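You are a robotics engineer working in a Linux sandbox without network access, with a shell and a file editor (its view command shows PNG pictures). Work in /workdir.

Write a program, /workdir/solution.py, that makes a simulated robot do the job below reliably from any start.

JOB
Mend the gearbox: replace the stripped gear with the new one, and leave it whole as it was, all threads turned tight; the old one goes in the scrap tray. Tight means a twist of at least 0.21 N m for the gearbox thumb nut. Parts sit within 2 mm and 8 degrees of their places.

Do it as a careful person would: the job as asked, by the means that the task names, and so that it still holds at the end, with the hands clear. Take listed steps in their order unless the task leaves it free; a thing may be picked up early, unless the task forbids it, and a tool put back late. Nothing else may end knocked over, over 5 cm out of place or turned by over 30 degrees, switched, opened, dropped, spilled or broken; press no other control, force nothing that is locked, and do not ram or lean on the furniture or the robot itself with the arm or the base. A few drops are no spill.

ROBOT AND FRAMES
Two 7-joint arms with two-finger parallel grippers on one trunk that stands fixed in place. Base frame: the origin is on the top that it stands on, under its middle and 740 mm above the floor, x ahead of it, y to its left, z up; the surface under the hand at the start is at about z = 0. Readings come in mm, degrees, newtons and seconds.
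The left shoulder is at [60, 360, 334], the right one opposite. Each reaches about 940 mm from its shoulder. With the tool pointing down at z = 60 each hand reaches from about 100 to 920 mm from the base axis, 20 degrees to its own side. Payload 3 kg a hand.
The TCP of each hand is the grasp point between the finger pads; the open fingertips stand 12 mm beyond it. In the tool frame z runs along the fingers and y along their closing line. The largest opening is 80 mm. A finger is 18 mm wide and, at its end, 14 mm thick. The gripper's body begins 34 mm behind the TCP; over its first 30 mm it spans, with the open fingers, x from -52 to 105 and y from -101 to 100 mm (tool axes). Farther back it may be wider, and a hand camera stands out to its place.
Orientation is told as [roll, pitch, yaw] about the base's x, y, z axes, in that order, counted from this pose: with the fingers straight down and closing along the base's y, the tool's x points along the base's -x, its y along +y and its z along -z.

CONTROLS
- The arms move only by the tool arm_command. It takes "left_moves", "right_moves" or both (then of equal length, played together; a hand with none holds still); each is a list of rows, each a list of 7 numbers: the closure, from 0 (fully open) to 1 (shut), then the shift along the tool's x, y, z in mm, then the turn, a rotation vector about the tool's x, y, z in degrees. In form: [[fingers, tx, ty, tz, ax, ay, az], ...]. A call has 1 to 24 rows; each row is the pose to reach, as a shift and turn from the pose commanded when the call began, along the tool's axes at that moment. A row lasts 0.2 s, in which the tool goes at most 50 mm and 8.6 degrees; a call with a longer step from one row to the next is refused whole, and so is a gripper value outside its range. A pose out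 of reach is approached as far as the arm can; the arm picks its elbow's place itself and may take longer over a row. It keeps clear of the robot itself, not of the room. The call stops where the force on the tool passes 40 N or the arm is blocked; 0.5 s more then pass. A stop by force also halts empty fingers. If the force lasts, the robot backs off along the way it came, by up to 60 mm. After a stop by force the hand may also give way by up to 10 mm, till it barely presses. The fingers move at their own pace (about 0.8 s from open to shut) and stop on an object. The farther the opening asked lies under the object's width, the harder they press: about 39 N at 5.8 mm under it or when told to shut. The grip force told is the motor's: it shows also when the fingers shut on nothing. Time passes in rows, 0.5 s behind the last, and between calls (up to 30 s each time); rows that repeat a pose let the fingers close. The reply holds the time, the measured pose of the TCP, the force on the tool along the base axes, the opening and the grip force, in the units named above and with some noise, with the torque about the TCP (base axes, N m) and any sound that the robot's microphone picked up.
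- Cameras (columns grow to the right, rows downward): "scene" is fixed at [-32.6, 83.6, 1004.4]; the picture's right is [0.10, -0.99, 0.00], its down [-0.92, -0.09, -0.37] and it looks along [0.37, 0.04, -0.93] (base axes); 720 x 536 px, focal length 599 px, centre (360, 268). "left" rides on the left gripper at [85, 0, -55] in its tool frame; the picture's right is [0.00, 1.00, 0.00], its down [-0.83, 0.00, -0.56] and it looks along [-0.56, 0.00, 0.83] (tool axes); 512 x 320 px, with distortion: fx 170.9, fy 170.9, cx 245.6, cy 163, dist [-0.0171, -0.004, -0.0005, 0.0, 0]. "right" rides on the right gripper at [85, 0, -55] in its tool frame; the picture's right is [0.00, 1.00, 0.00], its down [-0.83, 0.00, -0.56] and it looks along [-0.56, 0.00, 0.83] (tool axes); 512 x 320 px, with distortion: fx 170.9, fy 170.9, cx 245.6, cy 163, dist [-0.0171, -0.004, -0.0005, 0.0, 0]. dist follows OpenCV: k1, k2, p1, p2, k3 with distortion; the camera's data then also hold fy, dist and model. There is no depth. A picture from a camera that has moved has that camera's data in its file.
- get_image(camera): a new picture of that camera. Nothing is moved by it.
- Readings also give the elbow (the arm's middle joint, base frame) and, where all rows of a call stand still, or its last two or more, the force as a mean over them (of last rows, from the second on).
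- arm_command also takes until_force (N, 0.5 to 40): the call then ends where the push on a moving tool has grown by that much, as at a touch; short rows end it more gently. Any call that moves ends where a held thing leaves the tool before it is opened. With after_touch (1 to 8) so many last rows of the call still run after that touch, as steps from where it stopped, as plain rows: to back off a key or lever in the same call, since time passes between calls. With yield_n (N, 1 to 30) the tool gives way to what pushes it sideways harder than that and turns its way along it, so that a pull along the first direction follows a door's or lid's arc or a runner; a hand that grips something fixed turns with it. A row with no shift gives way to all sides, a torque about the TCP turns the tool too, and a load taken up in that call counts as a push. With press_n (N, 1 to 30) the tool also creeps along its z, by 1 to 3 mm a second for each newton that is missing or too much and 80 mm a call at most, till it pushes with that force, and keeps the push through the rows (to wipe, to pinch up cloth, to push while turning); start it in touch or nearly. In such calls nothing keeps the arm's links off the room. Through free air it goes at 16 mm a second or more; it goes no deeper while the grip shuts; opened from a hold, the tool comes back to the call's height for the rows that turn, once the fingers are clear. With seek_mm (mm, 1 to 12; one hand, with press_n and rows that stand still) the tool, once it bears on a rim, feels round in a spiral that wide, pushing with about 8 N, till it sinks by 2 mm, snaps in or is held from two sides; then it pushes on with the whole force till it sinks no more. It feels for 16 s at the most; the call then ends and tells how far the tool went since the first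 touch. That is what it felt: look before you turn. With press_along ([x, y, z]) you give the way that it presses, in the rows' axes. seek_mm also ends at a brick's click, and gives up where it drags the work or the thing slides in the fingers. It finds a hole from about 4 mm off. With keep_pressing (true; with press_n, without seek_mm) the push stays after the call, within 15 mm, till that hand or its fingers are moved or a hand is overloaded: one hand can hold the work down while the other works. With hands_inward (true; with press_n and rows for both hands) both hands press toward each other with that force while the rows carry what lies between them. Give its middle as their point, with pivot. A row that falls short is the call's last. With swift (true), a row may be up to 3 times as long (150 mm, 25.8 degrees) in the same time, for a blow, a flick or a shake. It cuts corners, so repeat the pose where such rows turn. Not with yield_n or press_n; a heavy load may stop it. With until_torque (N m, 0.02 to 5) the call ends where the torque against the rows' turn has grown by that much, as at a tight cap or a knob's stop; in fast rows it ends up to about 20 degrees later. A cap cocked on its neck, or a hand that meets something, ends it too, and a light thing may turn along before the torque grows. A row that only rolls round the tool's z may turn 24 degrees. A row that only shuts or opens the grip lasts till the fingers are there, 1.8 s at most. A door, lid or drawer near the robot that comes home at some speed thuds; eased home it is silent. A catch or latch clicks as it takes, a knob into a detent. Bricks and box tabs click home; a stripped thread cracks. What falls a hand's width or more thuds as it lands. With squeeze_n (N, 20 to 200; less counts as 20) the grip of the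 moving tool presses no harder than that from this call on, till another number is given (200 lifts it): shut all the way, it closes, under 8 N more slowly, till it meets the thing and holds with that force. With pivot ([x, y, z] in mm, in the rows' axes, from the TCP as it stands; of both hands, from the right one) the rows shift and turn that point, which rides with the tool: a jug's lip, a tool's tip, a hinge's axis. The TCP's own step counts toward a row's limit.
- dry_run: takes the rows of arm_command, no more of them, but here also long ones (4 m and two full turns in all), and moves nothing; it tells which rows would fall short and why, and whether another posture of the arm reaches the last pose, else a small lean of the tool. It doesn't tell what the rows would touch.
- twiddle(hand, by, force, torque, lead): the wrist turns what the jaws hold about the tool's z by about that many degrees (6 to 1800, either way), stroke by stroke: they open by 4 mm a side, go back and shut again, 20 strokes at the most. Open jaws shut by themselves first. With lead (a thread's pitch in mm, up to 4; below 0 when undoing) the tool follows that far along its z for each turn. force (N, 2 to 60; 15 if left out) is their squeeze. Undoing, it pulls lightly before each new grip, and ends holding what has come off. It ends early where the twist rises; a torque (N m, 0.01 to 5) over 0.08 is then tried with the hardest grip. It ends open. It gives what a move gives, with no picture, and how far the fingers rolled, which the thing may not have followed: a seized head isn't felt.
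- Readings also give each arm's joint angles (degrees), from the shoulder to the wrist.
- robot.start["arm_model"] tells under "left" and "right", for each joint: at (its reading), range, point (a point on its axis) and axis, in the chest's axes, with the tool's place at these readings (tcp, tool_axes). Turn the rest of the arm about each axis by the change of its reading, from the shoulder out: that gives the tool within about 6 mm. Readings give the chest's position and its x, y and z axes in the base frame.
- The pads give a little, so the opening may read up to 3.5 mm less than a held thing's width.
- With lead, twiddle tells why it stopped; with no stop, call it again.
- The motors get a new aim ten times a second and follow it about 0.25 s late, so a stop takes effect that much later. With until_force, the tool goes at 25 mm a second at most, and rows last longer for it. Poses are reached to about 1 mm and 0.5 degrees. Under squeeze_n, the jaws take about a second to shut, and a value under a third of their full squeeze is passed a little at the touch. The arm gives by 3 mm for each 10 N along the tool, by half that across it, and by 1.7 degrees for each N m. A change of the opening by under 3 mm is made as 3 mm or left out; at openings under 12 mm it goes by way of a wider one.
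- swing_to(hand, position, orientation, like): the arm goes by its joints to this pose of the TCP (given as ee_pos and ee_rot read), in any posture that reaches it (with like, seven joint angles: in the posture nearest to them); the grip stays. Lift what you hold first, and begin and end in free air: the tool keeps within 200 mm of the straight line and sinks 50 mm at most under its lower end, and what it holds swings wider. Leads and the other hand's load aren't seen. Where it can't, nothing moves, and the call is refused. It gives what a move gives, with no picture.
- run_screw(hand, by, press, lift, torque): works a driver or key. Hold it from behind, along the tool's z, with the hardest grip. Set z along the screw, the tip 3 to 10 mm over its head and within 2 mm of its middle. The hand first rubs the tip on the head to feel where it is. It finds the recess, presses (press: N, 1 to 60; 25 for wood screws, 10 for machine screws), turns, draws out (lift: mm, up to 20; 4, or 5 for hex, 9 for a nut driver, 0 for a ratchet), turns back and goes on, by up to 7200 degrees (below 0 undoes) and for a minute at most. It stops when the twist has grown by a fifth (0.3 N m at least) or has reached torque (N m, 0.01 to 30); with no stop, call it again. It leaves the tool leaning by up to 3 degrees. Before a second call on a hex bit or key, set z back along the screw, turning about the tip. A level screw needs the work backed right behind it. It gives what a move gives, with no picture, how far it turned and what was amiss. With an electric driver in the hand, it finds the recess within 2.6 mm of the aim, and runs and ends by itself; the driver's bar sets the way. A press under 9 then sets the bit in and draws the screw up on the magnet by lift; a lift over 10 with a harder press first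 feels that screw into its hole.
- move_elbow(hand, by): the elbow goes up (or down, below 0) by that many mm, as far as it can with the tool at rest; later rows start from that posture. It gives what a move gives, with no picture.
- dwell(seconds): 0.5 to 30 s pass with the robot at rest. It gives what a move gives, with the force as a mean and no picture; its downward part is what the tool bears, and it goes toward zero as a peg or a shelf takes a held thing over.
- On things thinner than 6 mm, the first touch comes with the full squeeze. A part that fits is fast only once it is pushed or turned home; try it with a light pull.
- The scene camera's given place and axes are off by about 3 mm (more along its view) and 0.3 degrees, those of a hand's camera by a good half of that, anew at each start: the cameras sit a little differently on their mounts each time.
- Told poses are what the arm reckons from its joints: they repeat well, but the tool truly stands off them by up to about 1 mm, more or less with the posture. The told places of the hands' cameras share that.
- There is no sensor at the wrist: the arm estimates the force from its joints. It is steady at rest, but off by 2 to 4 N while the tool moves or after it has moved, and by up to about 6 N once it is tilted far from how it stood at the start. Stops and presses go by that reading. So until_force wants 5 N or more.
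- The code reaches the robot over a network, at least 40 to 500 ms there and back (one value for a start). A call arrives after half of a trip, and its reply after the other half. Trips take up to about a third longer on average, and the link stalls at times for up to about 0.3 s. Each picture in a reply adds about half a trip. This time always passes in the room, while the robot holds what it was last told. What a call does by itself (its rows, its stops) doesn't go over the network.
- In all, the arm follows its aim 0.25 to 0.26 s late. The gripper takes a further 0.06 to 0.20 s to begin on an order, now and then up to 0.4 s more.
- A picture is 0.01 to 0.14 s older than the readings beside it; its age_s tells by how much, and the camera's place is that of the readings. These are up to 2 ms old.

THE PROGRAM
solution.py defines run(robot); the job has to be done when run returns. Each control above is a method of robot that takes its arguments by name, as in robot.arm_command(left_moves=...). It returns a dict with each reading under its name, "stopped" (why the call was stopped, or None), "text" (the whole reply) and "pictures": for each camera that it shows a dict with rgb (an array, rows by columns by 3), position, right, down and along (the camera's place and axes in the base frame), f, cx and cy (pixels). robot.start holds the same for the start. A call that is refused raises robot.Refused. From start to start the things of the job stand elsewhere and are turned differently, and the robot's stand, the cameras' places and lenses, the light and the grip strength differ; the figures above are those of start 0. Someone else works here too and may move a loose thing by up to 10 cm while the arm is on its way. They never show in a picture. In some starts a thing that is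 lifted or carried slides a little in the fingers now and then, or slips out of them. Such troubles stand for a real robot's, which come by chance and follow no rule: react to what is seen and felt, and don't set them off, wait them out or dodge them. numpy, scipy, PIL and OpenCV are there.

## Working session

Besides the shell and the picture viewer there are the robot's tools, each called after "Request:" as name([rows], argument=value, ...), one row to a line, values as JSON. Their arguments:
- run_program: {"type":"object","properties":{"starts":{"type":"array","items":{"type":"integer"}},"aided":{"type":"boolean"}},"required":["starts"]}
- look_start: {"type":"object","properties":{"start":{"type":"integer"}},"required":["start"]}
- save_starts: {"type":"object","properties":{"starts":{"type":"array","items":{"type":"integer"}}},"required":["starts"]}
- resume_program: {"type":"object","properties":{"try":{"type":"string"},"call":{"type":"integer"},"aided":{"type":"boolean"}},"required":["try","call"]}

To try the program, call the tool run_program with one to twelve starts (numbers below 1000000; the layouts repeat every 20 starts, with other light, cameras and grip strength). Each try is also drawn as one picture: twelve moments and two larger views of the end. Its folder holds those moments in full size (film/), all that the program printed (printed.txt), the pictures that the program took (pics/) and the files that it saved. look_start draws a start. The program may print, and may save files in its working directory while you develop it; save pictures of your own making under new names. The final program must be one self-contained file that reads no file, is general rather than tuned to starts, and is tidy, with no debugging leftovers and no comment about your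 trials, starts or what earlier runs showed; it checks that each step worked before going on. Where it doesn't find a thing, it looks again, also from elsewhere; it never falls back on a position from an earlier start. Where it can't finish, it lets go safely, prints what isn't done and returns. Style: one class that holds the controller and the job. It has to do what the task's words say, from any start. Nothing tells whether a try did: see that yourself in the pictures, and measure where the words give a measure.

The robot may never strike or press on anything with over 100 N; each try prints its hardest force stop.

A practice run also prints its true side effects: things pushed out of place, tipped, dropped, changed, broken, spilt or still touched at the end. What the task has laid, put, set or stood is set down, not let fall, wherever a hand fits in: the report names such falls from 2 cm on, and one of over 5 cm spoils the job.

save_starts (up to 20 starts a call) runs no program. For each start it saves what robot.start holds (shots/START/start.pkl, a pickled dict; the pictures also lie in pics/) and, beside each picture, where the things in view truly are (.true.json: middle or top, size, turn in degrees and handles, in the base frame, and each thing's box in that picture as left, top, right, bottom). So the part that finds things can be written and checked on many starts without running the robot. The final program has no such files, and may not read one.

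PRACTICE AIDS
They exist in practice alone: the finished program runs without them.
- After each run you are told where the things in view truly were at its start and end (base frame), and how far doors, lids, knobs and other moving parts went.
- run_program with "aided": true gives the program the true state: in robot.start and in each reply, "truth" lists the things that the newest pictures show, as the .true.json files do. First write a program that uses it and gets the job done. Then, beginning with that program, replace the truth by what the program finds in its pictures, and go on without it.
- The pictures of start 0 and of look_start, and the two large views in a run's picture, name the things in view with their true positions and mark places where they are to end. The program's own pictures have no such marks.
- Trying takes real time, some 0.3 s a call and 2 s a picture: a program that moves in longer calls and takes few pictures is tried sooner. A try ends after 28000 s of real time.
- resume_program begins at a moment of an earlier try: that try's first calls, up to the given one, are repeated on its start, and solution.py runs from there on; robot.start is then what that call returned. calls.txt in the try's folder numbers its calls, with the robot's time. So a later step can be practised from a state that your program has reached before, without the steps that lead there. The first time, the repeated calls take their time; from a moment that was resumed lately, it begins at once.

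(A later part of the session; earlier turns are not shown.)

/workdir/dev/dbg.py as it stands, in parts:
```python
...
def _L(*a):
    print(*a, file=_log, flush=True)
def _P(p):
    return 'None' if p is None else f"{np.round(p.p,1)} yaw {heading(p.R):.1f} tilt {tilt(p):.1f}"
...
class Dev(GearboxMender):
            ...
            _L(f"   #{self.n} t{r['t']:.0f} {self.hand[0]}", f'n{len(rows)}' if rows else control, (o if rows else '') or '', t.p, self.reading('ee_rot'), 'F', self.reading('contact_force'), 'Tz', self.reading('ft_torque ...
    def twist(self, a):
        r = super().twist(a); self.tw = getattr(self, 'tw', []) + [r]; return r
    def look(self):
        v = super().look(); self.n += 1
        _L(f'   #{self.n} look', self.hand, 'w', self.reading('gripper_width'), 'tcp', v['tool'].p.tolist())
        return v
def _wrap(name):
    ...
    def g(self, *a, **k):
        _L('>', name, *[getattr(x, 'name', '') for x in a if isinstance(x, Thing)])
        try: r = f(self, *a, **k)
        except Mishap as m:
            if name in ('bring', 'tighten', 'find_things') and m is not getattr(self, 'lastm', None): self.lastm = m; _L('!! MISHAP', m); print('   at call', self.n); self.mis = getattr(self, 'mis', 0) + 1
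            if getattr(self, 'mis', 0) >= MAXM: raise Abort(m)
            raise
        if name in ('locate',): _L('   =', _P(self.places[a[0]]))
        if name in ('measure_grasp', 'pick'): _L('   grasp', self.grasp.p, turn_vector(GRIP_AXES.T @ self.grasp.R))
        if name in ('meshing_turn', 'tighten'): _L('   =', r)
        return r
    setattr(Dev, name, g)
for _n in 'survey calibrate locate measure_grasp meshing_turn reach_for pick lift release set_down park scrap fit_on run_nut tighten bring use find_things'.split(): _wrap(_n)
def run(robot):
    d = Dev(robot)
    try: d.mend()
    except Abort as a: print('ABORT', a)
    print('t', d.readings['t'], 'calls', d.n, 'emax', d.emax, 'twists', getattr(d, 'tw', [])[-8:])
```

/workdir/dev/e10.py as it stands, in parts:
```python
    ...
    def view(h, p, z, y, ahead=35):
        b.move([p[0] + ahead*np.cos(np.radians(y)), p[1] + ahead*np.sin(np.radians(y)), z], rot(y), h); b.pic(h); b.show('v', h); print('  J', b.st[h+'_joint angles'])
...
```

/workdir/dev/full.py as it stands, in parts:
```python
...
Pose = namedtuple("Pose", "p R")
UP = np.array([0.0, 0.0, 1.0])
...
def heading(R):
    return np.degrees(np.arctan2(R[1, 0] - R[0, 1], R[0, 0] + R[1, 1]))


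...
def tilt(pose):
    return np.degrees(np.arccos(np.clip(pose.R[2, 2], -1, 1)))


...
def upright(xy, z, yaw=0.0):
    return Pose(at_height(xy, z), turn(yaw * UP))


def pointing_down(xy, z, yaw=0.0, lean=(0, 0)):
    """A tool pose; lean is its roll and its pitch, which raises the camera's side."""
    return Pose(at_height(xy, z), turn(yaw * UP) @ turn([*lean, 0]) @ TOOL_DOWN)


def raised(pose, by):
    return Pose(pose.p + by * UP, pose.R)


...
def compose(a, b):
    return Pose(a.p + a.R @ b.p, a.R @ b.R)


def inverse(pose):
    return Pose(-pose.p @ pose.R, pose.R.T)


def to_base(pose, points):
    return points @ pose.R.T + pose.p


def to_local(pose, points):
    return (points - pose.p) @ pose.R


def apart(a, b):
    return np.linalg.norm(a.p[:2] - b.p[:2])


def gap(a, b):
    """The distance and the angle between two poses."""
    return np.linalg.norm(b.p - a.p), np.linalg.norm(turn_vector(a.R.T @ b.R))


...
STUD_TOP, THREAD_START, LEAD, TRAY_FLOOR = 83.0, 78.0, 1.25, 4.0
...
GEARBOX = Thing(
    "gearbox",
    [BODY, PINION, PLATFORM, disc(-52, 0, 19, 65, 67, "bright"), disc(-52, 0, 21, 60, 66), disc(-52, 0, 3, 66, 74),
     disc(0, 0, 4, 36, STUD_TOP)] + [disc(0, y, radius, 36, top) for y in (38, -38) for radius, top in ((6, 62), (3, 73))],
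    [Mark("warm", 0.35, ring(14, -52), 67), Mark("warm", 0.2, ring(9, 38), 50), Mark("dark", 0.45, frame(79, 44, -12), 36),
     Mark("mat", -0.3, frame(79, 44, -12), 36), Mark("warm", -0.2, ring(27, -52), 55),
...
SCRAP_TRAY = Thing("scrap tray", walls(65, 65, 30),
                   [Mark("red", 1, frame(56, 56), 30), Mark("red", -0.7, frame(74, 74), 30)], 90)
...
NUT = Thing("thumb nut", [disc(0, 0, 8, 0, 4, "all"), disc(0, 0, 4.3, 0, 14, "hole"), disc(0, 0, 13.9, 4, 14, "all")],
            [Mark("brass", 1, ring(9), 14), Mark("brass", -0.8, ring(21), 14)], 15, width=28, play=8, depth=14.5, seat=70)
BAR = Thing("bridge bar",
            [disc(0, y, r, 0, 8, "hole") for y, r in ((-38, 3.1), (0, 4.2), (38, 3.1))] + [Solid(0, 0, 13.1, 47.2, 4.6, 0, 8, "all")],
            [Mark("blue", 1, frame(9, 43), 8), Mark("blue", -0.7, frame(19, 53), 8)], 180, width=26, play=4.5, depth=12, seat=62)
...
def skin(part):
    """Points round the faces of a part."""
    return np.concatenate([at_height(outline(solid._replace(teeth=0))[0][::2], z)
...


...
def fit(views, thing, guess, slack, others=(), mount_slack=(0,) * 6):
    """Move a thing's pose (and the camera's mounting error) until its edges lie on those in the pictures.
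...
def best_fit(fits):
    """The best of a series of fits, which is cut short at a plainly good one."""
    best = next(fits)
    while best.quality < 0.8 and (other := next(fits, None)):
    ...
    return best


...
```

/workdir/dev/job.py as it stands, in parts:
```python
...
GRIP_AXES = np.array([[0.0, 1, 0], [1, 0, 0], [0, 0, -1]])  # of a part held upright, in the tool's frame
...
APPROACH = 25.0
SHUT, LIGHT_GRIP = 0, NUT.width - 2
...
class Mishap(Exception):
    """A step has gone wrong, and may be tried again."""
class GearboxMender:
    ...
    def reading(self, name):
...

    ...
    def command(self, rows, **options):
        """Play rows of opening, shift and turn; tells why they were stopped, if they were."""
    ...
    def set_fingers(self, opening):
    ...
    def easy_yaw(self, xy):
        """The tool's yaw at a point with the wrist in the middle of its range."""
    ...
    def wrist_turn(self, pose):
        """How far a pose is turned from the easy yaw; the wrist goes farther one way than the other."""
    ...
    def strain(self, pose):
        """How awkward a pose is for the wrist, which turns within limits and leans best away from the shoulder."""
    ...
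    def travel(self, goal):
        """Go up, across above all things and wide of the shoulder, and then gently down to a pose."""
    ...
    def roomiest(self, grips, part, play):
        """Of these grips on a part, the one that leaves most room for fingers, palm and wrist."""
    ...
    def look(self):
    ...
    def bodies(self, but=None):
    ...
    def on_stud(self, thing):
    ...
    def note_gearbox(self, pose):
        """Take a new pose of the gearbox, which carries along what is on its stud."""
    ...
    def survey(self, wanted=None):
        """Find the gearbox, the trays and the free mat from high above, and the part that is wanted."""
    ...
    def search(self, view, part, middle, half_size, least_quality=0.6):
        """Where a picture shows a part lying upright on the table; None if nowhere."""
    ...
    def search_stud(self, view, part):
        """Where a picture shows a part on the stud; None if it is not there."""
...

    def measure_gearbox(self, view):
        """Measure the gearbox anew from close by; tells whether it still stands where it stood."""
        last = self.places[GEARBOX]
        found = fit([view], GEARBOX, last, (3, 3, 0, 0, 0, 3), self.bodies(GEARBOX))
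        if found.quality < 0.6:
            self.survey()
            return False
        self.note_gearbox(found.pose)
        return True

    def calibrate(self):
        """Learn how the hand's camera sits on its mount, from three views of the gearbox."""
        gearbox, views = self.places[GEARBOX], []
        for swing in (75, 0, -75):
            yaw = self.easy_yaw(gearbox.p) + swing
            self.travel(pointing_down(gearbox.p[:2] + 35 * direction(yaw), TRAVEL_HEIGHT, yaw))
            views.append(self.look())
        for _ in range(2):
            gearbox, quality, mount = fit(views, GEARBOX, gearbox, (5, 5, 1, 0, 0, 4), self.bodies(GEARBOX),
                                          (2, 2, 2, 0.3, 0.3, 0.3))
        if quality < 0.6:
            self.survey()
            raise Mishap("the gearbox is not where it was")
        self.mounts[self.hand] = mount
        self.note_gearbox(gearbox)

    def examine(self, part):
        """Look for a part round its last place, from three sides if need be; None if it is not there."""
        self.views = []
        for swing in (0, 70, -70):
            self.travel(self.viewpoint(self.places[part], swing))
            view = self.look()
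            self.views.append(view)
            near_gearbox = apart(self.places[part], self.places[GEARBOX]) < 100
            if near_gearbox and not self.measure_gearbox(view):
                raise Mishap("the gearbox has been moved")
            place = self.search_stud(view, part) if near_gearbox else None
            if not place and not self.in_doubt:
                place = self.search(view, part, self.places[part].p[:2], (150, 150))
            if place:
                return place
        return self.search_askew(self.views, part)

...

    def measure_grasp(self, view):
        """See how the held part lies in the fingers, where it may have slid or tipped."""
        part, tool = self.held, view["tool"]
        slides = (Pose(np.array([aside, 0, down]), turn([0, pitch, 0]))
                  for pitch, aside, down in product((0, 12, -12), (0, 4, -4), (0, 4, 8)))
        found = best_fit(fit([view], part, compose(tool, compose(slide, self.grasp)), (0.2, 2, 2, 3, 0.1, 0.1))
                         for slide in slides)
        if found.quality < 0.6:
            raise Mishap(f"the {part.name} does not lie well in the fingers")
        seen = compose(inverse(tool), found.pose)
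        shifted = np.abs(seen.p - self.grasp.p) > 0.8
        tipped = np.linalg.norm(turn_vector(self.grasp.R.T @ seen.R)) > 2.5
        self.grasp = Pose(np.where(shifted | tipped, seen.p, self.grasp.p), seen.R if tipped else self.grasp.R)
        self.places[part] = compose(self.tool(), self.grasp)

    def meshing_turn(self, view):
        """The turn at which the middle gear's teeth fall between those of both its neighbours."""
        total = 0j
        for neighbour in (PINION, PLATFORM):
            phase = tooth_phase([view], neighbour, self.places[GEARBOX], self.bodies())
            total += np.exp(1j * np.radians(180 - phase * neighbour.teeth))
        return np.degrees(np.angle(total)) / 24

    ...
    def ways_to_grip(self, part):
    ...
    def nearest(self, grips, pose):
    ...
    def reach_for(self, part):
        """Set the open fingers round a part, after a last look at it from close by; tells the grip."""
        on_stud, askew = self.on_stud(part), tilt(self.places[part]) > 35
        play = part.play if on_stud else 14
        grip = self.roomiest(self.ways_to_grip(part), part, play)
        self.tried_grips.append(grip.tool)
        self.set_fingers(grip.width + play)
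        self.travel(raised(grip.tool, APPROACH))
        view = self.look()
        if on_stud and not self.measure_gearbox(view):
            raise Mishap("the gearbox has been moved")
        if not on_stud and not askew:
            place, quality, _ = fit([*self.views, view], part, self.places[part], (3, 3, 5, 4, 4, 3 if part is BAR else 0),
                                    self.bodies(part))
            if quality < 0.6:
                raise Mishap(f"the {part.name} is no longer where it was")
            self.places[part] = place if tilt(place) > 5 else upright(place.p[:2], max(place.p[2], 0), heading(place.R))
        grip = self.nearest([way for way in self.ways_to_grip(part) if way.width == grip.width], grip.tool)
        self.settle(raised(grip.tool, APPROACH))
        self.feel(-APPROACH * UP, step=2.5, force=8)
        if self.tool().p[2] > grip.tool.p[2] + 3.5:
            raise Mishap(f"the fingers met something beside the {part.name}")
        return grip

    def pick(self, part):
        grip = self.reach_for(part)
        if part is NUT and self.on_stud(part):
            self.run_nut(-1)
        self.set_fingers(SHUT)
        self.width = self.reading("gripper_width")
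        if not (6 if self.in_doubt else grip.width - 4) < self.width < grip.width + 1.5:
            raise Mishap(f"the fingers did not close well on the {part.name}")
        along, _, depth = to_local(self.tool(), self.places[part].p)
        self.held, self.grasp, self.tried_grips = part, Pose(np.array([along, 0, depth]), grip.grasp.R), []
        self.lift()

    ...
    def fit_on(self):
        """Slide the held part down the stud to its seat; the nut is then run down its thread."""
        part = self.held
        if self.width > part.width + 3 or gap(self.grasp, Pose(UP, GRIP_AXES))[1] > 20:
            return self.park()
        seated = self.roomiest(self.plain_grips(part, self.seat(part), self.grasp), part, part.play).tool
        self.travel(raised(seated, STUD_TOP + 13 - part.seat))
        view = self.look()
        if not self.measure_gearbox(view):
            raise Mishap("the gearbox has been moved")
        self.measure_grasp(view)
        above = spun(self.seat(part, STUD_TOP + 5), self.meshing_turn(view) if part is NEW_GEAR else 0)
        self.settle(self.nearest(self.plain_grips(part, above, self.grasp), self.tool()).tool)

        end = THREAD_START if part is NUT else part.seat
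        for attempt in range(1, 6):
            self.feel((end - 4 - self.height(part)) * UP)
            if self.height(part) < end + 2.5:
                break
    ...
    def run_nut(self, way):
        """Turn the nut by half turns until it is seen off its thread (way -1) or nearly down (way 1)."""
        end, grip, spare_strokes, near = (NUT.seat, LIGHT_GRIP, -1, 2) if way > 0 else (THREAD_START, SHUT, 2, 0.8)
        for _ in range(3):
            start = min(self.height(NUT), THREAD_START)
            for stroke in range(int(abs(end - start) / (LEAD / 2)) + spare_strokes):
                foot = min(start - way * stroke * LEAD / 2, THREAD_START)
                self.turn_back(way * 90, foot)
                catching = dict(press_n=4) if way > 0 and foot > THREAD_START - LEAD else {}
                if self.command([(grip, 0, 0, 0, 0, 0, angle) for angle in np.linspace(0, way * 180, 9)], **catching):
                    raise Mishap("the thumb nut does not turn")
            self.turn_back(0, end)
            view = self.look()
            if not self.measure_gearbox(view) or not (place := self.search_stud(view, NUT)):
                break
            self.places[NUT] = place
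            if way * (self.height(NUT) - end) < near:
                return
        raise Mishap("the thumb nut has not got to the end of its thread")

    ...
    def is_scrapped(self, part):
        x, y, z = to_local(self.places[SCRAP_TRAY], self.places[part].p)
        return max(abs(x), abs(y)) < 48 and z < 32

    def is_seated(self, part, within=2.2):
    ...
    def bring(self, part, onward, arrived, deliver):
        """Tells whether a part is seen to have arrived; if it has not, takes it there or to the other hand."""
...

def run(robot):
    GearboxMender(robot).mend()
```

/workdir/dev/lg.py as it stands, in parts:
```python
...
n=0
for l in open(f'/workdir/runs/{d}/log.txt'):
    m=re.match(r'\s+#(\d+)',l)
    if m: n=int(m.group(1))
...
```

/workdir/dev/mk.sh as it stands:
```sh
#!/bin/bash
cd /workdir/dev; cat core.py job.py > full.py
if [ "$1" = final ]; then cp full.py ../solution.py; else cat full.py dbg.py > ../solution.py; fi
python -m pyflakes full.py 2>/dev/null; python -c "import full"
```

```bash
cd /workdir/dev && python - <<'EOF'
s=open('job.py').read()
def rep(a,b):
    global s
    assert s.count(a)==1,(s.count(a),a)
    s=s.replace(a,b)
a=s.index('    def measure_grasp('); b=s.index('    def meshing_turn(')
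s=s[:a]+'''    def holds_square(self):
        return self.width < self.held.width + 3 and gap(self.grasp, Pose(UP, GRIP_AXES))[1] < 3.5

    def measure_grasp(self, view):
        """See how the held part lies in the fingers, where it may have slid or tipped."""
        part, tool = self.held, view["tool"]
        slides = (Pose(np.array([aside, 0, down]), np.eye(3)) for aside, down in product((0, 4, -4), (0, 4, 8)))
        found = best_fit(fit([view], part, compose(tool, compose(slide, self.grasp)), (0.2, 2, 2, 3, 0.1, 0.1))
                         for slide in slides)
        seen = compose(inverse(tool), found.pose)
        if found.quality < 0.6 or tilt(seen) < 176.5:
            raise Mishap(f"the {part.name} does not lie well in the fingers")
        self.grasp = Pose(np.where(np.abs(seen.p - self.grasp.p) > 0.8, seen.p, self.grasp.p), self.grasp.R)
        self.places[part] = compose(self.tool(), self.grasp)

'''+s[b:]
rep('''        if self.width > part.width + 3 or gap(self.grasp, Pose(UP, GRIP_AXES))[1] > 20:
''','''        if not self.holds_square():
''')
rep('grip.width - 4)','grip.width - 5)')
rep('''        x, y, z = to_local(self.places[SCRAP_TRAY], self.places[part].p)
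        return max(abs(x), abs(y)) < 48 and z < 32
''','''        points = to_local(self.places[SCRAP_TRAY], to_base(self.places[part], skin(part)))
        return np.abs(points[:, :2]).max() < 67 and points[:, 2].min() < TRAY_FLOOR + 6
''')
a=s.index('        on_stud, askew = self.on_stud'); b=s.index('        grip = self.nearest([way')
s=s[:a]+'''        play = part.play if self.on_stud(part) else 14
        grip = self.roomiest(self.ways_to_grip(part), part, play)
        self.tried_grips.append(grip.tool)
        self.set_fingers(grip.width + play)
        self.travel(raised(grip.tool, APPROACH))
        if self.on_stud(part):
            self.measure_gearbox(self.look())
        elif tilt(self.places[part]) < 35:
            self.measure_loose(self.look(), part)
'''+s[b:]
a=s.index('    def measure_gearbox('); b=s.index('    def calibrate(')
s=s[:a]+'''    def measure_gearbox(self, view):
        """Measure the gearbox anew from close by."""
        found = fit([view], GEARBOX, self.places[GEARBOX], (3, 3, 0, 0, 0, 3), self.bodies(GEARBOX))
        if found.quality < 0.6:
            self.survey()
            raise Mishap("the gearbox is not where it was")
        self.note_gearbox(found.pose)

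    def measure_loose(self, view, part):
        """Measure a loose part anew, from close by and from where it was found."""
        slack = (3, 3, 5, 4, 4, 3 if part is BAR else 0)
        place, quality, _ = fit([*self.views, view], part, self.places[part], slack, self.bodies(part))
        if quality < 0.6:
            raise Mishap(f"the {part.name} is no longer where it was")
        self.places[part] = place if tilt(place) > 3 else upright(place.p[:2], max(place.p[2], 0), heading(place.R))

'''+s[b:]
rep('''            near_gearbox = apart(self.places[part], self.places[GEARBOX]) < 100
            if near_gearbox and not self.measure_gearbox(view):
                raise Mishap("the gearbox has been moved")
            place = self.search_stud(view, part) if near_gearbox else None
            if not place and not self.in_doubt:
                place = self.search(view, part, self.places[part].p[:2], (150, 150))
            if place:
                return place
''','''            if apart(self.places[part], self.places[GEARBOX]) < 100:
                self.measure_gearbox(view)
                if place := self.search_stud(view, part):
                    return place
            if not self.in_doubt and (place := self.search(view, part, self.places[part].p[:2], (150, 150))):
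                return place
''')
rep('''        if not self.measure_gearbox(view):
            raise Mishap("the gearbox has been moved")
        self.measure_grasp(view)''','''        self.measure_gearbox(view)
        self.measure_grasp(view)''')
rep('''            if not self.measure_gearbox(view) or not (place := self.search_stud(view, NUT)):
''','''            self.measure_gearbox(view)
            if not (place := self.search_stud(view, NUT)):
''')
open('job.py','w').write(s)
s=open('dbg.py').read()
s=s.replace("""        if name in ('locate',): _L('   =', _P(self.places[a[0]]))""","""        if name in ('locate',): _L('   =', _P(self.places[a[0]]), 'mid', to_base(self.places[a[0]], a[0].solids[-1].top / 2 * UP if a[0] in (NUT, BAR) else 11 * UP), 'TRUE', self.true(a[0]))
        if name == 'roomiest': _L('   =', r.tool.p, 'turn %.0f' % self.wrist_turn(r.tool), 'lean', np.degrees(np.arcsin(r.tool.R[2, :2])), 'w %.0f bonus %.0f strain %.0f' % (r.width, r.bonus, self.strain(r.tool)), 'of', len(a[0]))""")
s=s.replace("survey calibrate locate","roomiest search_askew survey calibrate locate")
s=s.replace("""        _L('>', name,""","""        if name not in ('roomiest', 'use', 'release'): _L('>', name,""")
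s=s.replace("""        v = super().look(); self.n += 1
""","""        v = super().look(); self.n += 1
        import pickle; pickle.dump(dict(n=self.n, hand=self.hand, tcp=self.tool().p, w=self.reading('gripper_width'), mount=v['mount'], pic={k: v[k] for k in 'rgb position right down along f fy cx cy dist'.split()}, rig=tuple(self.rigs[self.hand]), places={t.name: tuple(p) for t, p in self.places.items()}, truth=self.truth), open(f'look{self.n:03d}.pkl', 'wb')) if self.in_doubt else None
""")
s=s.replace("""    def twist(self, a):""","""    truth = None
    def true(self, part):
        return [(t['centre'], t['tilt']) for t in self.truth or [] if part.name in t['name']]
    def twist(self, a):""")
s=s.replace("""    d = Dev(robot)
""","""    d = DEV(robot); gi = robot.get_image
    def get_image(**k):
        r = gi(**k); d.truth = r.get('truth'); return r
    class Proxy:
        def __getattr__(self, k): return get_image if k == 'get_image' else getattr(robot, k)
    d.robot = Proxy()
""").replace("def run(robot):","DEV = Dev\ndef run(robot):")
open('dbg.py','w').write(s)
open('inj.py','w').write('''

# ---- deliberate drops, to practise recovery
MAXM = 30
ATTEMPTS = 30
class Inj(Dev):
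    def __init__(self, robot):
        super().__init__(robot)
        self.rng = np.random.default_rng(int(robot.start['pictures']['scene']['rgb'].sum()) + SEED)
        self.budget = dict(BUDGET)
    def lift(self):
        super().lift()
        part, g = self.held, self.rng
        if self.budget.get(part, 0) and self.holds_square():
            self.budget[part] -= 1
            stud = self.places[GEARBOX].p[:2]
            xy = stud + g.normal(0, 25, 2) if g.random() < OVER else self.tool().p[:2] + g.normal(0, 10, 2)
            pitch = g.choice(LEANS)
            _L('** DROP', part.name, xy - stud, pitch)
            self.travel(pointing_down(xy, 120, self.easy_yaw(xy) + g.uniform(-40, 40), (0, pitch)))
            w = self.width + 6; d = g.normal(0, 6, 2)
            self.held = None
            self.command([(w, *(d * k), 0, 0, 0, 0) for k in range(1, 5)])
            self.held = part
            self.set_fingers(SHUT)
    def tighten(self):
        return self.bring(NUT, GEARBOX, self.is_seated, self.fit_on)
DEV = Inj
''')
EOF
./mk.sh; cat > mkinj.sh <<'EOF'
#!/bin/bash
cd /workdir/dev; ./mk.sh; (cat full.py dbg.py inj.py; echo "$1") > ../solution.py
EOF
chmod +x mkinj.sh; ./mkinj.sh "SEED=0; OVER=0.3; LEANS=[0,20,40,50]; BUDGET={NUT:3, BAR:2, OLD_GEAR:2, NEW_GEAR:2}"; python -m pyflakes ../solution.py
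cat > ev.py <<'EOF'
import sys,re
# ev.py run [from to]: events only
d=sys.argv[1]; a,b=(int(sys.argv[2]),int(sys.argv[3])) if len(sys.argv)>3 else (0,9999); n=0
for l in open(f'/workdir/runs/{d}/log.txt'):
    m=re.match(r'\s+#(\d+)',l)
    if m: n=int(m.group(1))
    if a<=n<=b and (l.startswith(('**','!!','   = [')) or 'passed its limit' in l or 'blocked' in l):
        l=re.sub(r'\s+',' ',l).replace(', ',',').replace('[ ','[').replace('.0,',',').replace('.0]',']').replace('. ',' ')
        print(n,l[:150])
EOF
```

```text
python3.13: No module named pyflakes
```

```bash
cd /workdir && wc -l dev/core.py dev/job.py dev/dbg.py dev/inj.py solution.py && cat dev/core.py
```

```text
   475 dev/core.py
   683 dev/job.py
    65 dev/dbg.py
    28 dev/inj.py
  1252 solution.py
  2503 total
"""Mends the gearbox: its stripped gear goes in the scrap tray, the new one takes its place.

Things are found by colour in the hand cameras' pictures and then measured by laying the edges of
their known shapes on the edges seen. Lengths are in mm and angles in degrees.
"""
from collections import namedtuple
from dataclasses import dataclass, replace
from functools import partial
from itertools import product

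import cv2
import numpy as np
from scipy import ndimage
from scipy.spatial.transform import Rotation


# ---------------------------------------------------------------- geometry

Pose = namedtuple("Pose", "p R")
UP = np.array([0.0, 0.0, 1.0])
TOOL_DOWN = np.diag([-1.0, 1.0, -1.0])


def turn(vector):
    return Rotation.from_rotvec(vector, degrees=True).as_matrix()


def turn_vector(R):
    return Rotation.from_matrix(R).as_rotvec(degrees=True)


def heading(R):
    return np.degrees(np.arctan2(R[1, 0] - R[0, 1], R[0, 0] + R[1, 1]))


def bearing(vector):
    return np.degrees(np.arctan2(vector[1], vector[0]))


def tilt(pose):
    return np.degrees(np.arccos(np.clip(pose.R[2, 2], -1, 1)))


def direction(angle):
    return np.stack([np.cos(np.radians(angle)), np.sin(np.radians(angle))], -1)


def wrap(angle, period=360.0):
    return (angle + period / 2) % period - period / 2


def at_height(xy, z):
    return np.concatenate([xy, np.full((*np.shape(xy)[:-1], 1), float(z))], -1)


def upright(xy, z, yaw=0.0):
    return Pose(at_height(xy, z), turn(yaw * UP))


def pointing_down(xy, z, yaw=0.0, lean=(0, 0)):
    """A tool pose; lean is its roll and its pitch, which raises the camera's side."""
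    return Pose(at_height(xy, z), turn(yaw * UP) @ turn([*lean, 0]) @ TOOL_DOWN)


def raised(pose, by):
    return Pose(pose.p + by * UP, pose.R)


def spun(pose, by):
    return Pose(pose.p, pose.R @ turn(by * UP))


def compose(a, b):
    return Pose(a.p + a.R @ b.p, a.R @ b.R)


def inverse(pose):
    return Pose(-pose.p @ pose.R, pose.R.T)


def to_base(pose, points):
    return points @ pose.R.T + pose.p


def to_local(pose, points):
    return (points - pose.p) @ pose.R


def apart(a, b):
    return np.linalg.norm(a.p[:2] - b.p[:2])


def gap(a, b):
    """The distance and the angle between two poses."""
    return np.linalg.norm(b.p - a.p), np.linalg.norm(turn_vector(a.R.T @ b.R))


def between(a, b, share):
    return Pose(a.p + share * (b.p - a.p), a.R @ turn(share * turn_vector(a.R.T @ b.R)))


def away_from(centre, xy, radius):
    return centre + (xy - centre) * max(radius / np.linalg.norm(xy - centre), 1)


# ---------------------------------------------------------------- the things of the job

# An upright block with rounded corners. edges names what is traced of its top face: "none", "all",
# "far" (where no side shows), "bright" (lighter than its surround) or "hole" (darker).
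Solid = namedtuple("Solid", "x y half_x half_y corner bottom top edges teeth phase", defaults=("none", 0, 0.0))
# Points at one height that show a colour (weight above 0) or must not show it (below 0).
Mark = namedtuple("Mark", "colour weight xy z")


@dataclass(frozen=True, eq=False)
class Thing:
    name: str
    solids: list
    marks: list
    period: float       # the turn that leaves it looking the same
    width: float = 0    # between the fingers
    play: float = 0     # by which they open beyond that on the gearbox
    depth: float = 0    # of its foot under the grasp point
    seat: float = 0     # height of its foot in the whole gearbox


def disc(x, y, radius, bottom, top, edges="none", teeth=0):
    return Solid(x, y, radius, radius, radius, bottom, top, edges, teeth)


def ring(radius, x=0.0):
    return [x, 0] + radius * direction(np.arange(0, 360, 30))


def frame(half_x, half_y, x=0.0):
    return [x, 0] + np.array([[i, j] for i in (-1, -0.5, 0, 0.5, 1) for j in (-1, -0.5, 0, 0.5, 1)
                              if 1 in (abs(i), abs(j))]) * [half_x, half_y]


def walls(half_x, half_y, top):
    return ([Solid(side * (half_x - 2), 0, 2, half_y, 0, 0, top) for side in (1, -1)]
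            + [Solid(0, side * (half_y - 2), half_x, 2, 0, 0, top) for side in (1, -1)])


def gear(name, colour, edges):
    solids = [disc(0, 0, 11.8, 10, 22, "all"), disc(0, 0, 4.1, 0, 22, "hole"), disc(0, 0, 26, 0, 10, edges, 24)]
    marks = [Mark(colour, 0.3, ring(8), 22), Mark(colour, 0.7, ring(19), 10), Mark(colour, -0.7, ring(34), 10)]
    return Thing(name, solids, marks, 15, width=24, play=7, depth=24, seat=40)


STUD_TOP, THREAD_START, LEAD, TRAY_FLOOR = 83.0, 78.0, 1.25, 4.0
BODY = Solid(-12, 0, 85, 50, 2, 0, 36, "far")
PINION = disc(38, 0, 16, 40, 50, "bright", 14)
PLATFORM = disc(-52, 0, 30, 40, 50, "none", 28)
GEARBOX = Thing(
    "gearbox",
    [BODY, PINION, PLATFORM, disc(-52, 0, 19, 65, 67, "bright"), disc(-52, 0, 21, 60, 66), disc(-52, 0, 3, 66, 74),
     disc(0, 0, 4, 36, STUD_TOP)] + [disc(0, y, radius, 36, top) for y in (38, -38) for radius, top in ((6, 62), (3, 73))],
    [Mark("warm", 0.35, ring(14, -52), 67), Mark("warm", 0.2, ring(9, 38), 50), Mark("dark", 0.45, frame(79, 44, -12), 36),
     Mark("mat", -0.3, frame(79, 44, -12), 36), Mark("warm", -0.2, ring(27, -52), 55),
     Mark("pale", -0.4, frame(100, 65, -12), 20)], 360)
SCRAP_TRAY = Thing("scrap tray", walls(65, 65, 30),
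                   [Mark("red", 1, frame(56, 56), 30), Mark("red", -0.7, frame(74, 74), 30)], 90)
SPARES_TRAY = Thing("spares tray", walls(90, 100, 12),
                    [Mark("pale", 1, frame(80, 90), 8), Mark("pale", -1, frame(100, 110), 8)], 180)
NUT = Thing("thumb nut", [disc(0, 0, 8, 0, 4, "all"), disc(0, 0, 4.3, 0, 14, "hole"), disc(0, 0, 13.9, 4, 14, "all")],
            [Mark("brass", 1, ring(9), 14), Mark("brass", -0.8, ring(21), 14)], 15, width=28, play=8, depth=14.5, seat=70)
BAR = Thing("bridge bar",
            [disc(0, y, r, 0, 8, "hole") for y, r in ((-38, 3.1), (0, 4.2), (38, 3.1))] + [Solid(0, 0, 13.1, 47.2, 4.6, 0, 8, "all")],
            [Mark("blue", 1, frame(9, 43), 8), Mark("blue", -0.7, frame(19, 53), 8)], 180, width=26, play=4.5, depth=12, seat=62)
OLD_GEAR = gear("stripped gear", "brown", "all")
NEW_GEAR = gear("new gear", "white", "bright")


def outside(solid, xy):
    """Signed distance of points from a solid's outline."""
    q = np.abs(xy - [solid.x, solid.y]) - [solid.half_x, solid.half_y] + solid.corner
    return np.linalg.norm(np.maximum(q, 0), axis=-1) + np.minimum(q.max(-1), 0) - solid.corner


def outline(solid):
    """Points along a solid's outline, with their outward normals."""
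    if solid.teeth:
        angles = solid.phase + 360 / solid.teeth * np.arange(solid.teeth)
        tooth = [(0, 0, 0), (1.4, 1.2, 68), (1.4, -1.2, -68), (2.8, 1.6, 68), (2.8, -1.6, -68)]
        points = [(solid.corner - drop) * direction(angles) + aside * direction(angles + 90) for drop, aside, _ in tooth]
        return np.concatenate(points) + [solid.x, solid.y], np.concatenate([direction(angles + a) for _, _, a in tooth])
    points, angles, bend = [], [], int(solid.corner)
    corners = (np.array([solid.half_x, solid.half_y]) - solid.corner) * [[1, 1], [-1, 1], [-1, -1], [1, -1]]
    for k in range(4):
        side = corners[(k + 1) % 4] - corners[k]
        straight = int(np.linalg.norm(side) / 3)
        points += [corners[k]] * bend + [corners[k] + side * (i + 0.5) / straight for i in range(straight)]
        angles += [90 * (k + (i + 0.5) / bend) for i in range(bend)] + [90 * (k + 1)] * straight
    normals = direction(np.array(angles))
    return np.array(points) + solid.corner * normals + [solid.x, solid.y], normals


def skin(part):
    """Points round the faces of a part."""
    return np.concatenate([at_height(outline(solid._replace(teeth=0))[0][::2], z)
                           for solid in part.solids if solid.edges != "hole" for z in (solid.bottom, solid.top)])


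def rim_centre(part):
    """The middle of a part's widest solid, which is its last."""
    return (part.solids[-1].bottom + part.solids[-1].top) / 2 * UP


def lowest(part, place):
    return to_base(place, skin(part))[:, 2].min()


def two_faced(part):
    """A part with the edges of its undersides too, which show when it lies askew."""
    return replace(part, solids=[solid._replace(bottom=solid.top, top=solid.bottom) for solid in part.solids] + part.solids)


def hidden(bodies, points, eye, margin=1.5):
    """Which points are covered, as seen from eye, by any of the bodies (pairs of a pose and solids)."""
    covered = np.zeros(points.shape[:-1], bool)
    for pose, solids in bodies:
        local, source = to_local(pose, points), to_local(pose, eye)
        rise = source[2] - local[..., 2] + 1e-6
        for solid in solids:
            if solid.edges != "hole":
                z = np.linspace(solid.bottom, solid.top, 7).reshape(-1, *[1] * rise.ndim)
                share = (z - local[..., 2]) / rise
                crossing = local[..., :2] + (source - local)[..., :2] * share[..., None]
                covered |= ((share * np.abs(rise) > 0.5) & (share < 1) & (outside(solid, crossing) < margin)).any(0)
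    return covered


def clearance(bodies, points):
    """The distance of each point from the nearest of the bodies, which count as filled down to the table."""
    least = np.full(points.shape[:-1], np.inf)
    for pose, solids in bodies:
        local = to_local(pose, points)
        for solid in solids:
            least = np.minimum(least, np.maximum(outside(solid, local[..., :2]), local[..., 2] - solid.top))
    return least


# ---------------------------------------------------------------- pictures

FINGER = [(13, -1, 16), (-7, -1, 19), (-26, 10, 38)]  # along the tool's z: inner and outer face
MAT_RGB = np.array([0.36, 0.50, 0.47])
CELL = 2.5


def camera(view, mount=None):
    """Place and axes (rows: right, down, along) of a picture's camera, corrected by its mounting error."""
    mount = view["mount"] if mount is None else mount
    return view["position"] + mount[:3] @ view["axes"], turn(mount[3:]).T @ view["axes"]


def project(view, points, mount=None):
    place, axes = camera(view, mount)
    local = (points - place) @ axes.T
    x, y = np.moveaxis(np.clip(local[..., :2] / np.maximum(local[..., 2:], 1.0), -2.2, 2.2), -1, 0)
    k1, k2, p1, p2, k3 = view.get("dist", np.zeros(5))
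    r2 = np.minimum(x * x + y * y, 4.5)
    radial = 1 + r2 * (k1 + r2 * (k2 + r2 * k3))
    u = x * radial + 2 * p1 * x * y + p2 * (r2 + 2 * x * x)
    v = y * radial + p1 * (r2 + 2 * y * y) + 2 * p2 * x * y
    return np.stack([view["f"] * u + view["cx"], view.get("fy", view["f"]) * v + view["cy"]], -1)


def sample(image, pixels):
    """Interpolated values of an image at an array of pixel positions; zero outside it."""
    if image.ndim == 3:
        return np.stack([sample(image[..., c], pixels) for c in range(image.shape[2])], -1)
    return ndimage.map_coordinates(image, [pixels[..., 1], pixels[..., 0]], order=1)


def camera_axes(picture):
    u, _, vt = np.linalg.svd(np.array([picture["right"], picture["down"], picture["along"]], float))
    return u @ vt


def make_view(picture, tcp, rig, mount, opening):
    """A hand camera's picture, tied to the tool, with its colours sorted and the hand itself masked."""
    view = dict(picture, axes=camera_axes(picture), mount=mount)
    tool = view["tool"] = Pose(tcp, view["axes"].T @ rig.R)
    view["position"] = to_base(tool, rig.p)
    rgb = cv2.GaussianBlur(view["rgb"].astype(np.float32) / 255, (0, 0), 0.6)
    view["lab"] = cv2.cvtColor(rgb, cv2.COLOR_RGB2Lab)

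    clear = view["clear"] = np.zeros(rgb.shape[:2], np.float32)
    clear[5:int(project(view, to_base(tool, -22 * UP))[1]), 5:-5] = 1
    for side in (1, -1):
        for section in zip(FINGER, FINGER[1:]):
            corners = [[x, side * (opening / 2 + y), z] for x in (-11, 11) for z, *faces in section for y in faces]
            pixels = project(view, to_base(tool, np.array(corners))).round().astype(np.int32)
            cv2.fillConvexPoly(clear, cv2.convexHull(pixels), 0)

    hue, vivid, _ = cv2.split(cv2.cvtColor(rgb, cv2.COLOR_RGB2HSV))
    teal = (hue > 135) & (hue < 200) & (vivid > 0.12) & (clear > 0)
    if teal.sum() > 2000:
        rgb = (rgb * MAT_RGB / np.median(rgb[teal], axis=0)).astype(np.float32)
    hue, vivid, light = cv2.split(cv2.cvtColor(rgb, cv2.COLOR_RGB2HSV))
    colours = dict(
        mat=(hue > 135) & (hue < 198) & (vivid > 0.13), blue=(hue > 203) & (hue < 245) & (vivid > 0.3),
        red=((hue < 13) | (hue > 345)) & (vivid > 0.5), brown=(hue > 13) & (hue < 31) & (vivid > 0.5),
        brass=(hue > 33) & (hue < 100) & (vivid > 0.42), warm=(hue > 20) & (hue < 65) & (vivid > 0.4),
        pale=(hue > 15) & (hue < 70) & (vivid < 0.42) & (light > 0.35), dark=(vivid < 0.3) & (light < 0.48),
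        white=rgb.min(2).clip(0, 1))
    view.update({name: shown * clear for name, shown in colours.items()})
    return view


def plan_view(view, colour, points):
    """How much each point of a level grid shows a colour; white counts as such against its surround."""
    plan = sample(view[colour], project(view, points))
    if colour == "white":
        surround = cv2.medianBlur((plan * 255).astype(np.uint8), int(90 / CELL) | 1) / 255
        plan = np.clip((plan / np.maximum(surround, 0.3) - 1.05) / 0.12, 0, 1)
    return plan


def level_grid(middle, half_size):
    steps = [np.arange(-int(half / CELL), int(half / CELL) + 1) * CELL for half in half_size]
    return middle + np.stack(np.meshgrid(*steps, indexing="ij"), -1)


def likely_places(view, thing, middle, half_size, height=0, allowed=lambda points: True):
    """The few upright poses at this height where the picture best shows a thing's colours."""
    pad = int(max(np.linalg.norm(mark.xy, axis=1).max() for mark in thing.marks) / CELL) + 1
    grid = level_grid(middle, np.add(half_size, pad * CELL))
    plans = [plan_view(view, mark.colour, at_height(grid, height + mark.z)) for mark in thing.marks]
    grid = grid[pad:-pad, pad:-pad]
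    rows, columns = grid.shape[:2]
    yaws = np.arange(0, thing.period, 5 if thing.period > 15 else 15)
    scores = np.zeros((len(yaws), rows, columns), np.float32)
    for score, yaw in zip(scores, yaws):
        for plan, mark in zip(plans, thing.marks):
            cells = np.round(mark.xy @ turn(yaw * UP)[:2, :2].T / CELL).astype(int) + pad
            score += mark.weight / len(cells) * sum(plan[i:i + rows, j:j + columns] for i, j in cells)
    scores = ndimage.gaussian_filter(scores, (0.6, 0.8, 0.8), mode=("wrap", "nearest", "nearest"))
    best, places = scores.max(0) * allowed(at_height(grid, height)), []
    while len(places) < 4 and best.max() > 0.42:
        i, j = np.unravel_index(best.argmax(), best.shape)
        places.append((best[i, j], upright(grid[i, j], height, yaws[scores[:, i, j].argmax()])))
        best[np.linalg.norm(grid - grid[i, j], axis=2) < 25] = 0
    return places


def likely_poses(views, part, middle, bodies, count=400):
    """Poses of any tilt, best first, that lay a part inside the space where all pictures show its colour."""
    grid = level_grid(middle, (130, 130))
    cells = np.stack([at_height(grid, z) for z in np.arange(0, 115, CELL)], 2)
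    space = np.stack([np.mean([plan_view(view, part.marks[0].colour, cells[:, :, k]) for view in views], 0)
                      for k in range(cells.shape[2])], 2)
    space[clearance(bodies, cells) < -1] = -1
    space = ndimage.gaussian_filter(space, 0.6)
    centre = rim_centre(part)
    spokes = 0.9 * (skin(part) - centre)

    def rate(p, R):
        points = p[:, None] + spokes @ R.transpose(0, 2, 1)
        return ndimage.map_coordinates(space, np.moveaxis(points - cells[0, 0, 0], -1, 0) / CELL, order=1, cval=-1).mean(1)

    random, dense = np.random.default_rng(0), ndimage.gaussian_filter(space, 2)
    p, R = random.choice(cells[dense >= dense.max() - 0.2], count), turn(random.normal(0, 180, (count, 3)))
    scores = rate(p, R)
    for size in np.linspace(1, 0.1, 80):
        new_p, new_R = p + random.normal(0, 5 * size, (count, 3)), turn(random.normal(0, 20 * size, (count, 3))) @ R
        new_scores = rate(new_p, new_R)
        better = new_scores > scores
        p[better], R[better], scores[better] = new_p[better], new_R[better], new_scores[better]
    poses = []
    while len(poses) < 10 and scores.max() > 0.4:
        k = scores.argmax()
        poses.append((scores[k], Pose(p[k] - R[k] @ centre, R[k])))
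        scores[(np.linalg.norm(p - p[k], axis=1) < 12) & (R[:, :, 2] @ R[k, :, 2] > 0.9)] = 0
    return poses


def traced(view, solid, pose, bodies, mount):
    """The edge points of a solid that a picture should show, and their tangents, in the thing's frame."""
    eye = camera(view, mount)[0]
    source = to_local(pose, eye)
    xy, normals = outline(solid)
    steepness = (source[2] - solid.top + 1e-6) / (solid.top - solid.bottom)
    side_shown = ((source[:2] - xy) * normals).sum(1) / abs(steepness)
    if steepness > 0:
        keep = {"far": side_shown < 0, "all": (side_shown < 0.3) | (side_shown > 2.5)}.get(solid.edges, True)
    else:
        keep = (side_shown > 2.5) & (solid.edges != "hole") & (solid.teeth == 0)
    points, beside = at_height(xy, solid.top), at_height(xy + 1.6 * normals * (steepness < 0), solid.top)
    keep = keep & (sample(view["clear"], project(view, to_base(pose, points), mount)) > 0.9)
    keep &= ~hidden(bodies, to_base(pose, beside), eye)
    return points[keep], np.cross(UP, at_height(normals, 0))[keep]


def nearest_edges(view, pixels, normals, reach, edges):
    """Offset along each normal to the clearest edge nearby, and how far that edge is to be trusted."""
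    steps = np.arange(-reach - 1.5, reach + 1.51, 0.5)
    line = pixels[:, None] + steps[None, :, None] * normals[:, None]
    tangents = normals[:, None, ::-1] * [1, -1]
    profile = sum(sample(view["lab"], line + side * tangents) for side in (-0.7, 0, 0.7)) / 3
    change = profile[:, 4:] - profile[:, :-4]
    slope = np.linalg.norm(change, axis=2)
    before, here, after, steps = slope[:, :-2], slope[:, 1:-1], slope[:, 2:], steps[3:-3]
    polarity = {"bright": -1, "hole": 1}.get(edges, 0)
    peaks = (here >= before) & (here >= after) & (polarity * change[:, 1:-1, 0] >= 0)
    best = np.arange(len(pixels)), (peaks * np.sqrt(here) * np.exp(-0.5 * (steps / reach) ** 2)).argmax(1)
    between = 0.25 * (before - after) / np.minimum(before - 2 * here + after, -1e-6)
    return steps[best[1]] + between[best].clip(-0.5, 0.5), peaks[best] * np.clip((here[best] - 2) / 6, 0, 1)


def tooth_phase(views, solid, pose, bodies, mount=None):
    """The angle at which a gear's teeth stand in its thing's frame."""
    angles = np.arange(12 * solid.teeth) * 30 / solid.teeth
    circle = to_base(pose, at_height([solid.x, solid.y] + (solid.corner - 2.2) * direction(angles), solid.top))
    total = 0j
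    for view in views:
        pixels = project(view, circle, mount)
        seen = (sample(view["clear"], pixels) > 0.9) & ~hidden(bodies, circle, camera(view, mount)[0])
        light = sample(view["lab"][..., 0], pixels)
        ripple = (light - ndimage.uniform_filter1d(light, 12, mode="wrap")) * seen
        total += ripple @ np.exp(1j * np.radians(angles) * solid.teeth)
    return np.degrees(np.angle(total)) / solid.teeth


Fit = namedtuple("Fit", "pose quality mount")


def fit(views, thing, guess, slack, others=(), mount_slack=(0,) * 6):
    """Move a thing's pose (and the camera's mounting error) until its edges lie on those in the pictures.

    slack is how far the guess may be off along and about the thing's own axes; others are the bodies
    that may cover it. The quality is the share of its edge points that were found in place."""
    spread = np.concatenate([slack, mount_slack]).clip(1e-4)
    solids, x = list(thing.solids), np.zeros(12)

    def state(x):
        return compose(guess, Pose(x[:3], turn(x[3:6]))), views[0]["mount"] + x[6:]

    for stage, reach in enumerate((6, 4, 3, 2, 1.5, 1.5)):
        pose, mount = state(x)
        nudged = [state(x + 0.01 * nudge) for nudge in np.eye(12)]
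        bodies, found = [(pose, solids), *others], []
        for i, solid in enumerate(solids):
            if solid.edges == "none" or (solid.teeth and stage < 3):
                continue
            if solid.teeth and stage == 3:
                solid = solids[i] = solid._replace(phase=tooth_phase(views, solid, pose, bodies, mount))
            for view in views:
                points, tangents = traced(view, solid, pose, bodies, mount)
                pixels = project(view, to_base(pose, points), mount)
                along = project(view, to_base(pose, points + 0.1 * tangents), mount) - pixels
                normals = along[:, ::-1] * [-1, 1] / np.linalg.norm(along, axis=1, keepdims=True).clip(1e-9)
                slopes = [((project(view, to_base(p, points), m) - pixels) * normals).sum(1) / 0.01 for p, m in nudged]
                found.append(np.column_stack([*nearest_edges(view, pixels, normals, reach, solid.edges), *slopes]))
        found = np.concatenate(found)
        offsets, trust, slopes, step = found[:, 0], found[:, 1], found[:, 2:], np.zeros(12)
        for scale in reach * np.array([1, 0.7, 0.5, 0.4, 0.3, 0.3]):
            weight = trust / (1 + ((offsets - slopes @ step) / scale) ** 2) ** 2
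            step = np.linalg.solve(slopes.T @ (weight[:, None] * slopes) + np.diag(spread ** -2.0),
                                   slopes.T @ (weight * offsets) - x / spread ** 2)
        x = x + step
    pose, mount = state(x)
    if solids[-1].teeth:
        pose = spun(pose, solids[-1].phase)
    in_place = (np.abs(offsets - slopes @ step) < 0.8) & (trust > 0.1)
    return Fit(pose, in_place.sum() / max(len(offsets), 30 * len(views)), mount)


def best_fit(fits):
    """The best of a series of fits, which is cut short at a plainly good one."""
    best = next(fits)
    while best.quality < 0.8 and (other := next(fits, None)):
        best = other if other.quality > best.quality + 0.03 else best
    return best
```

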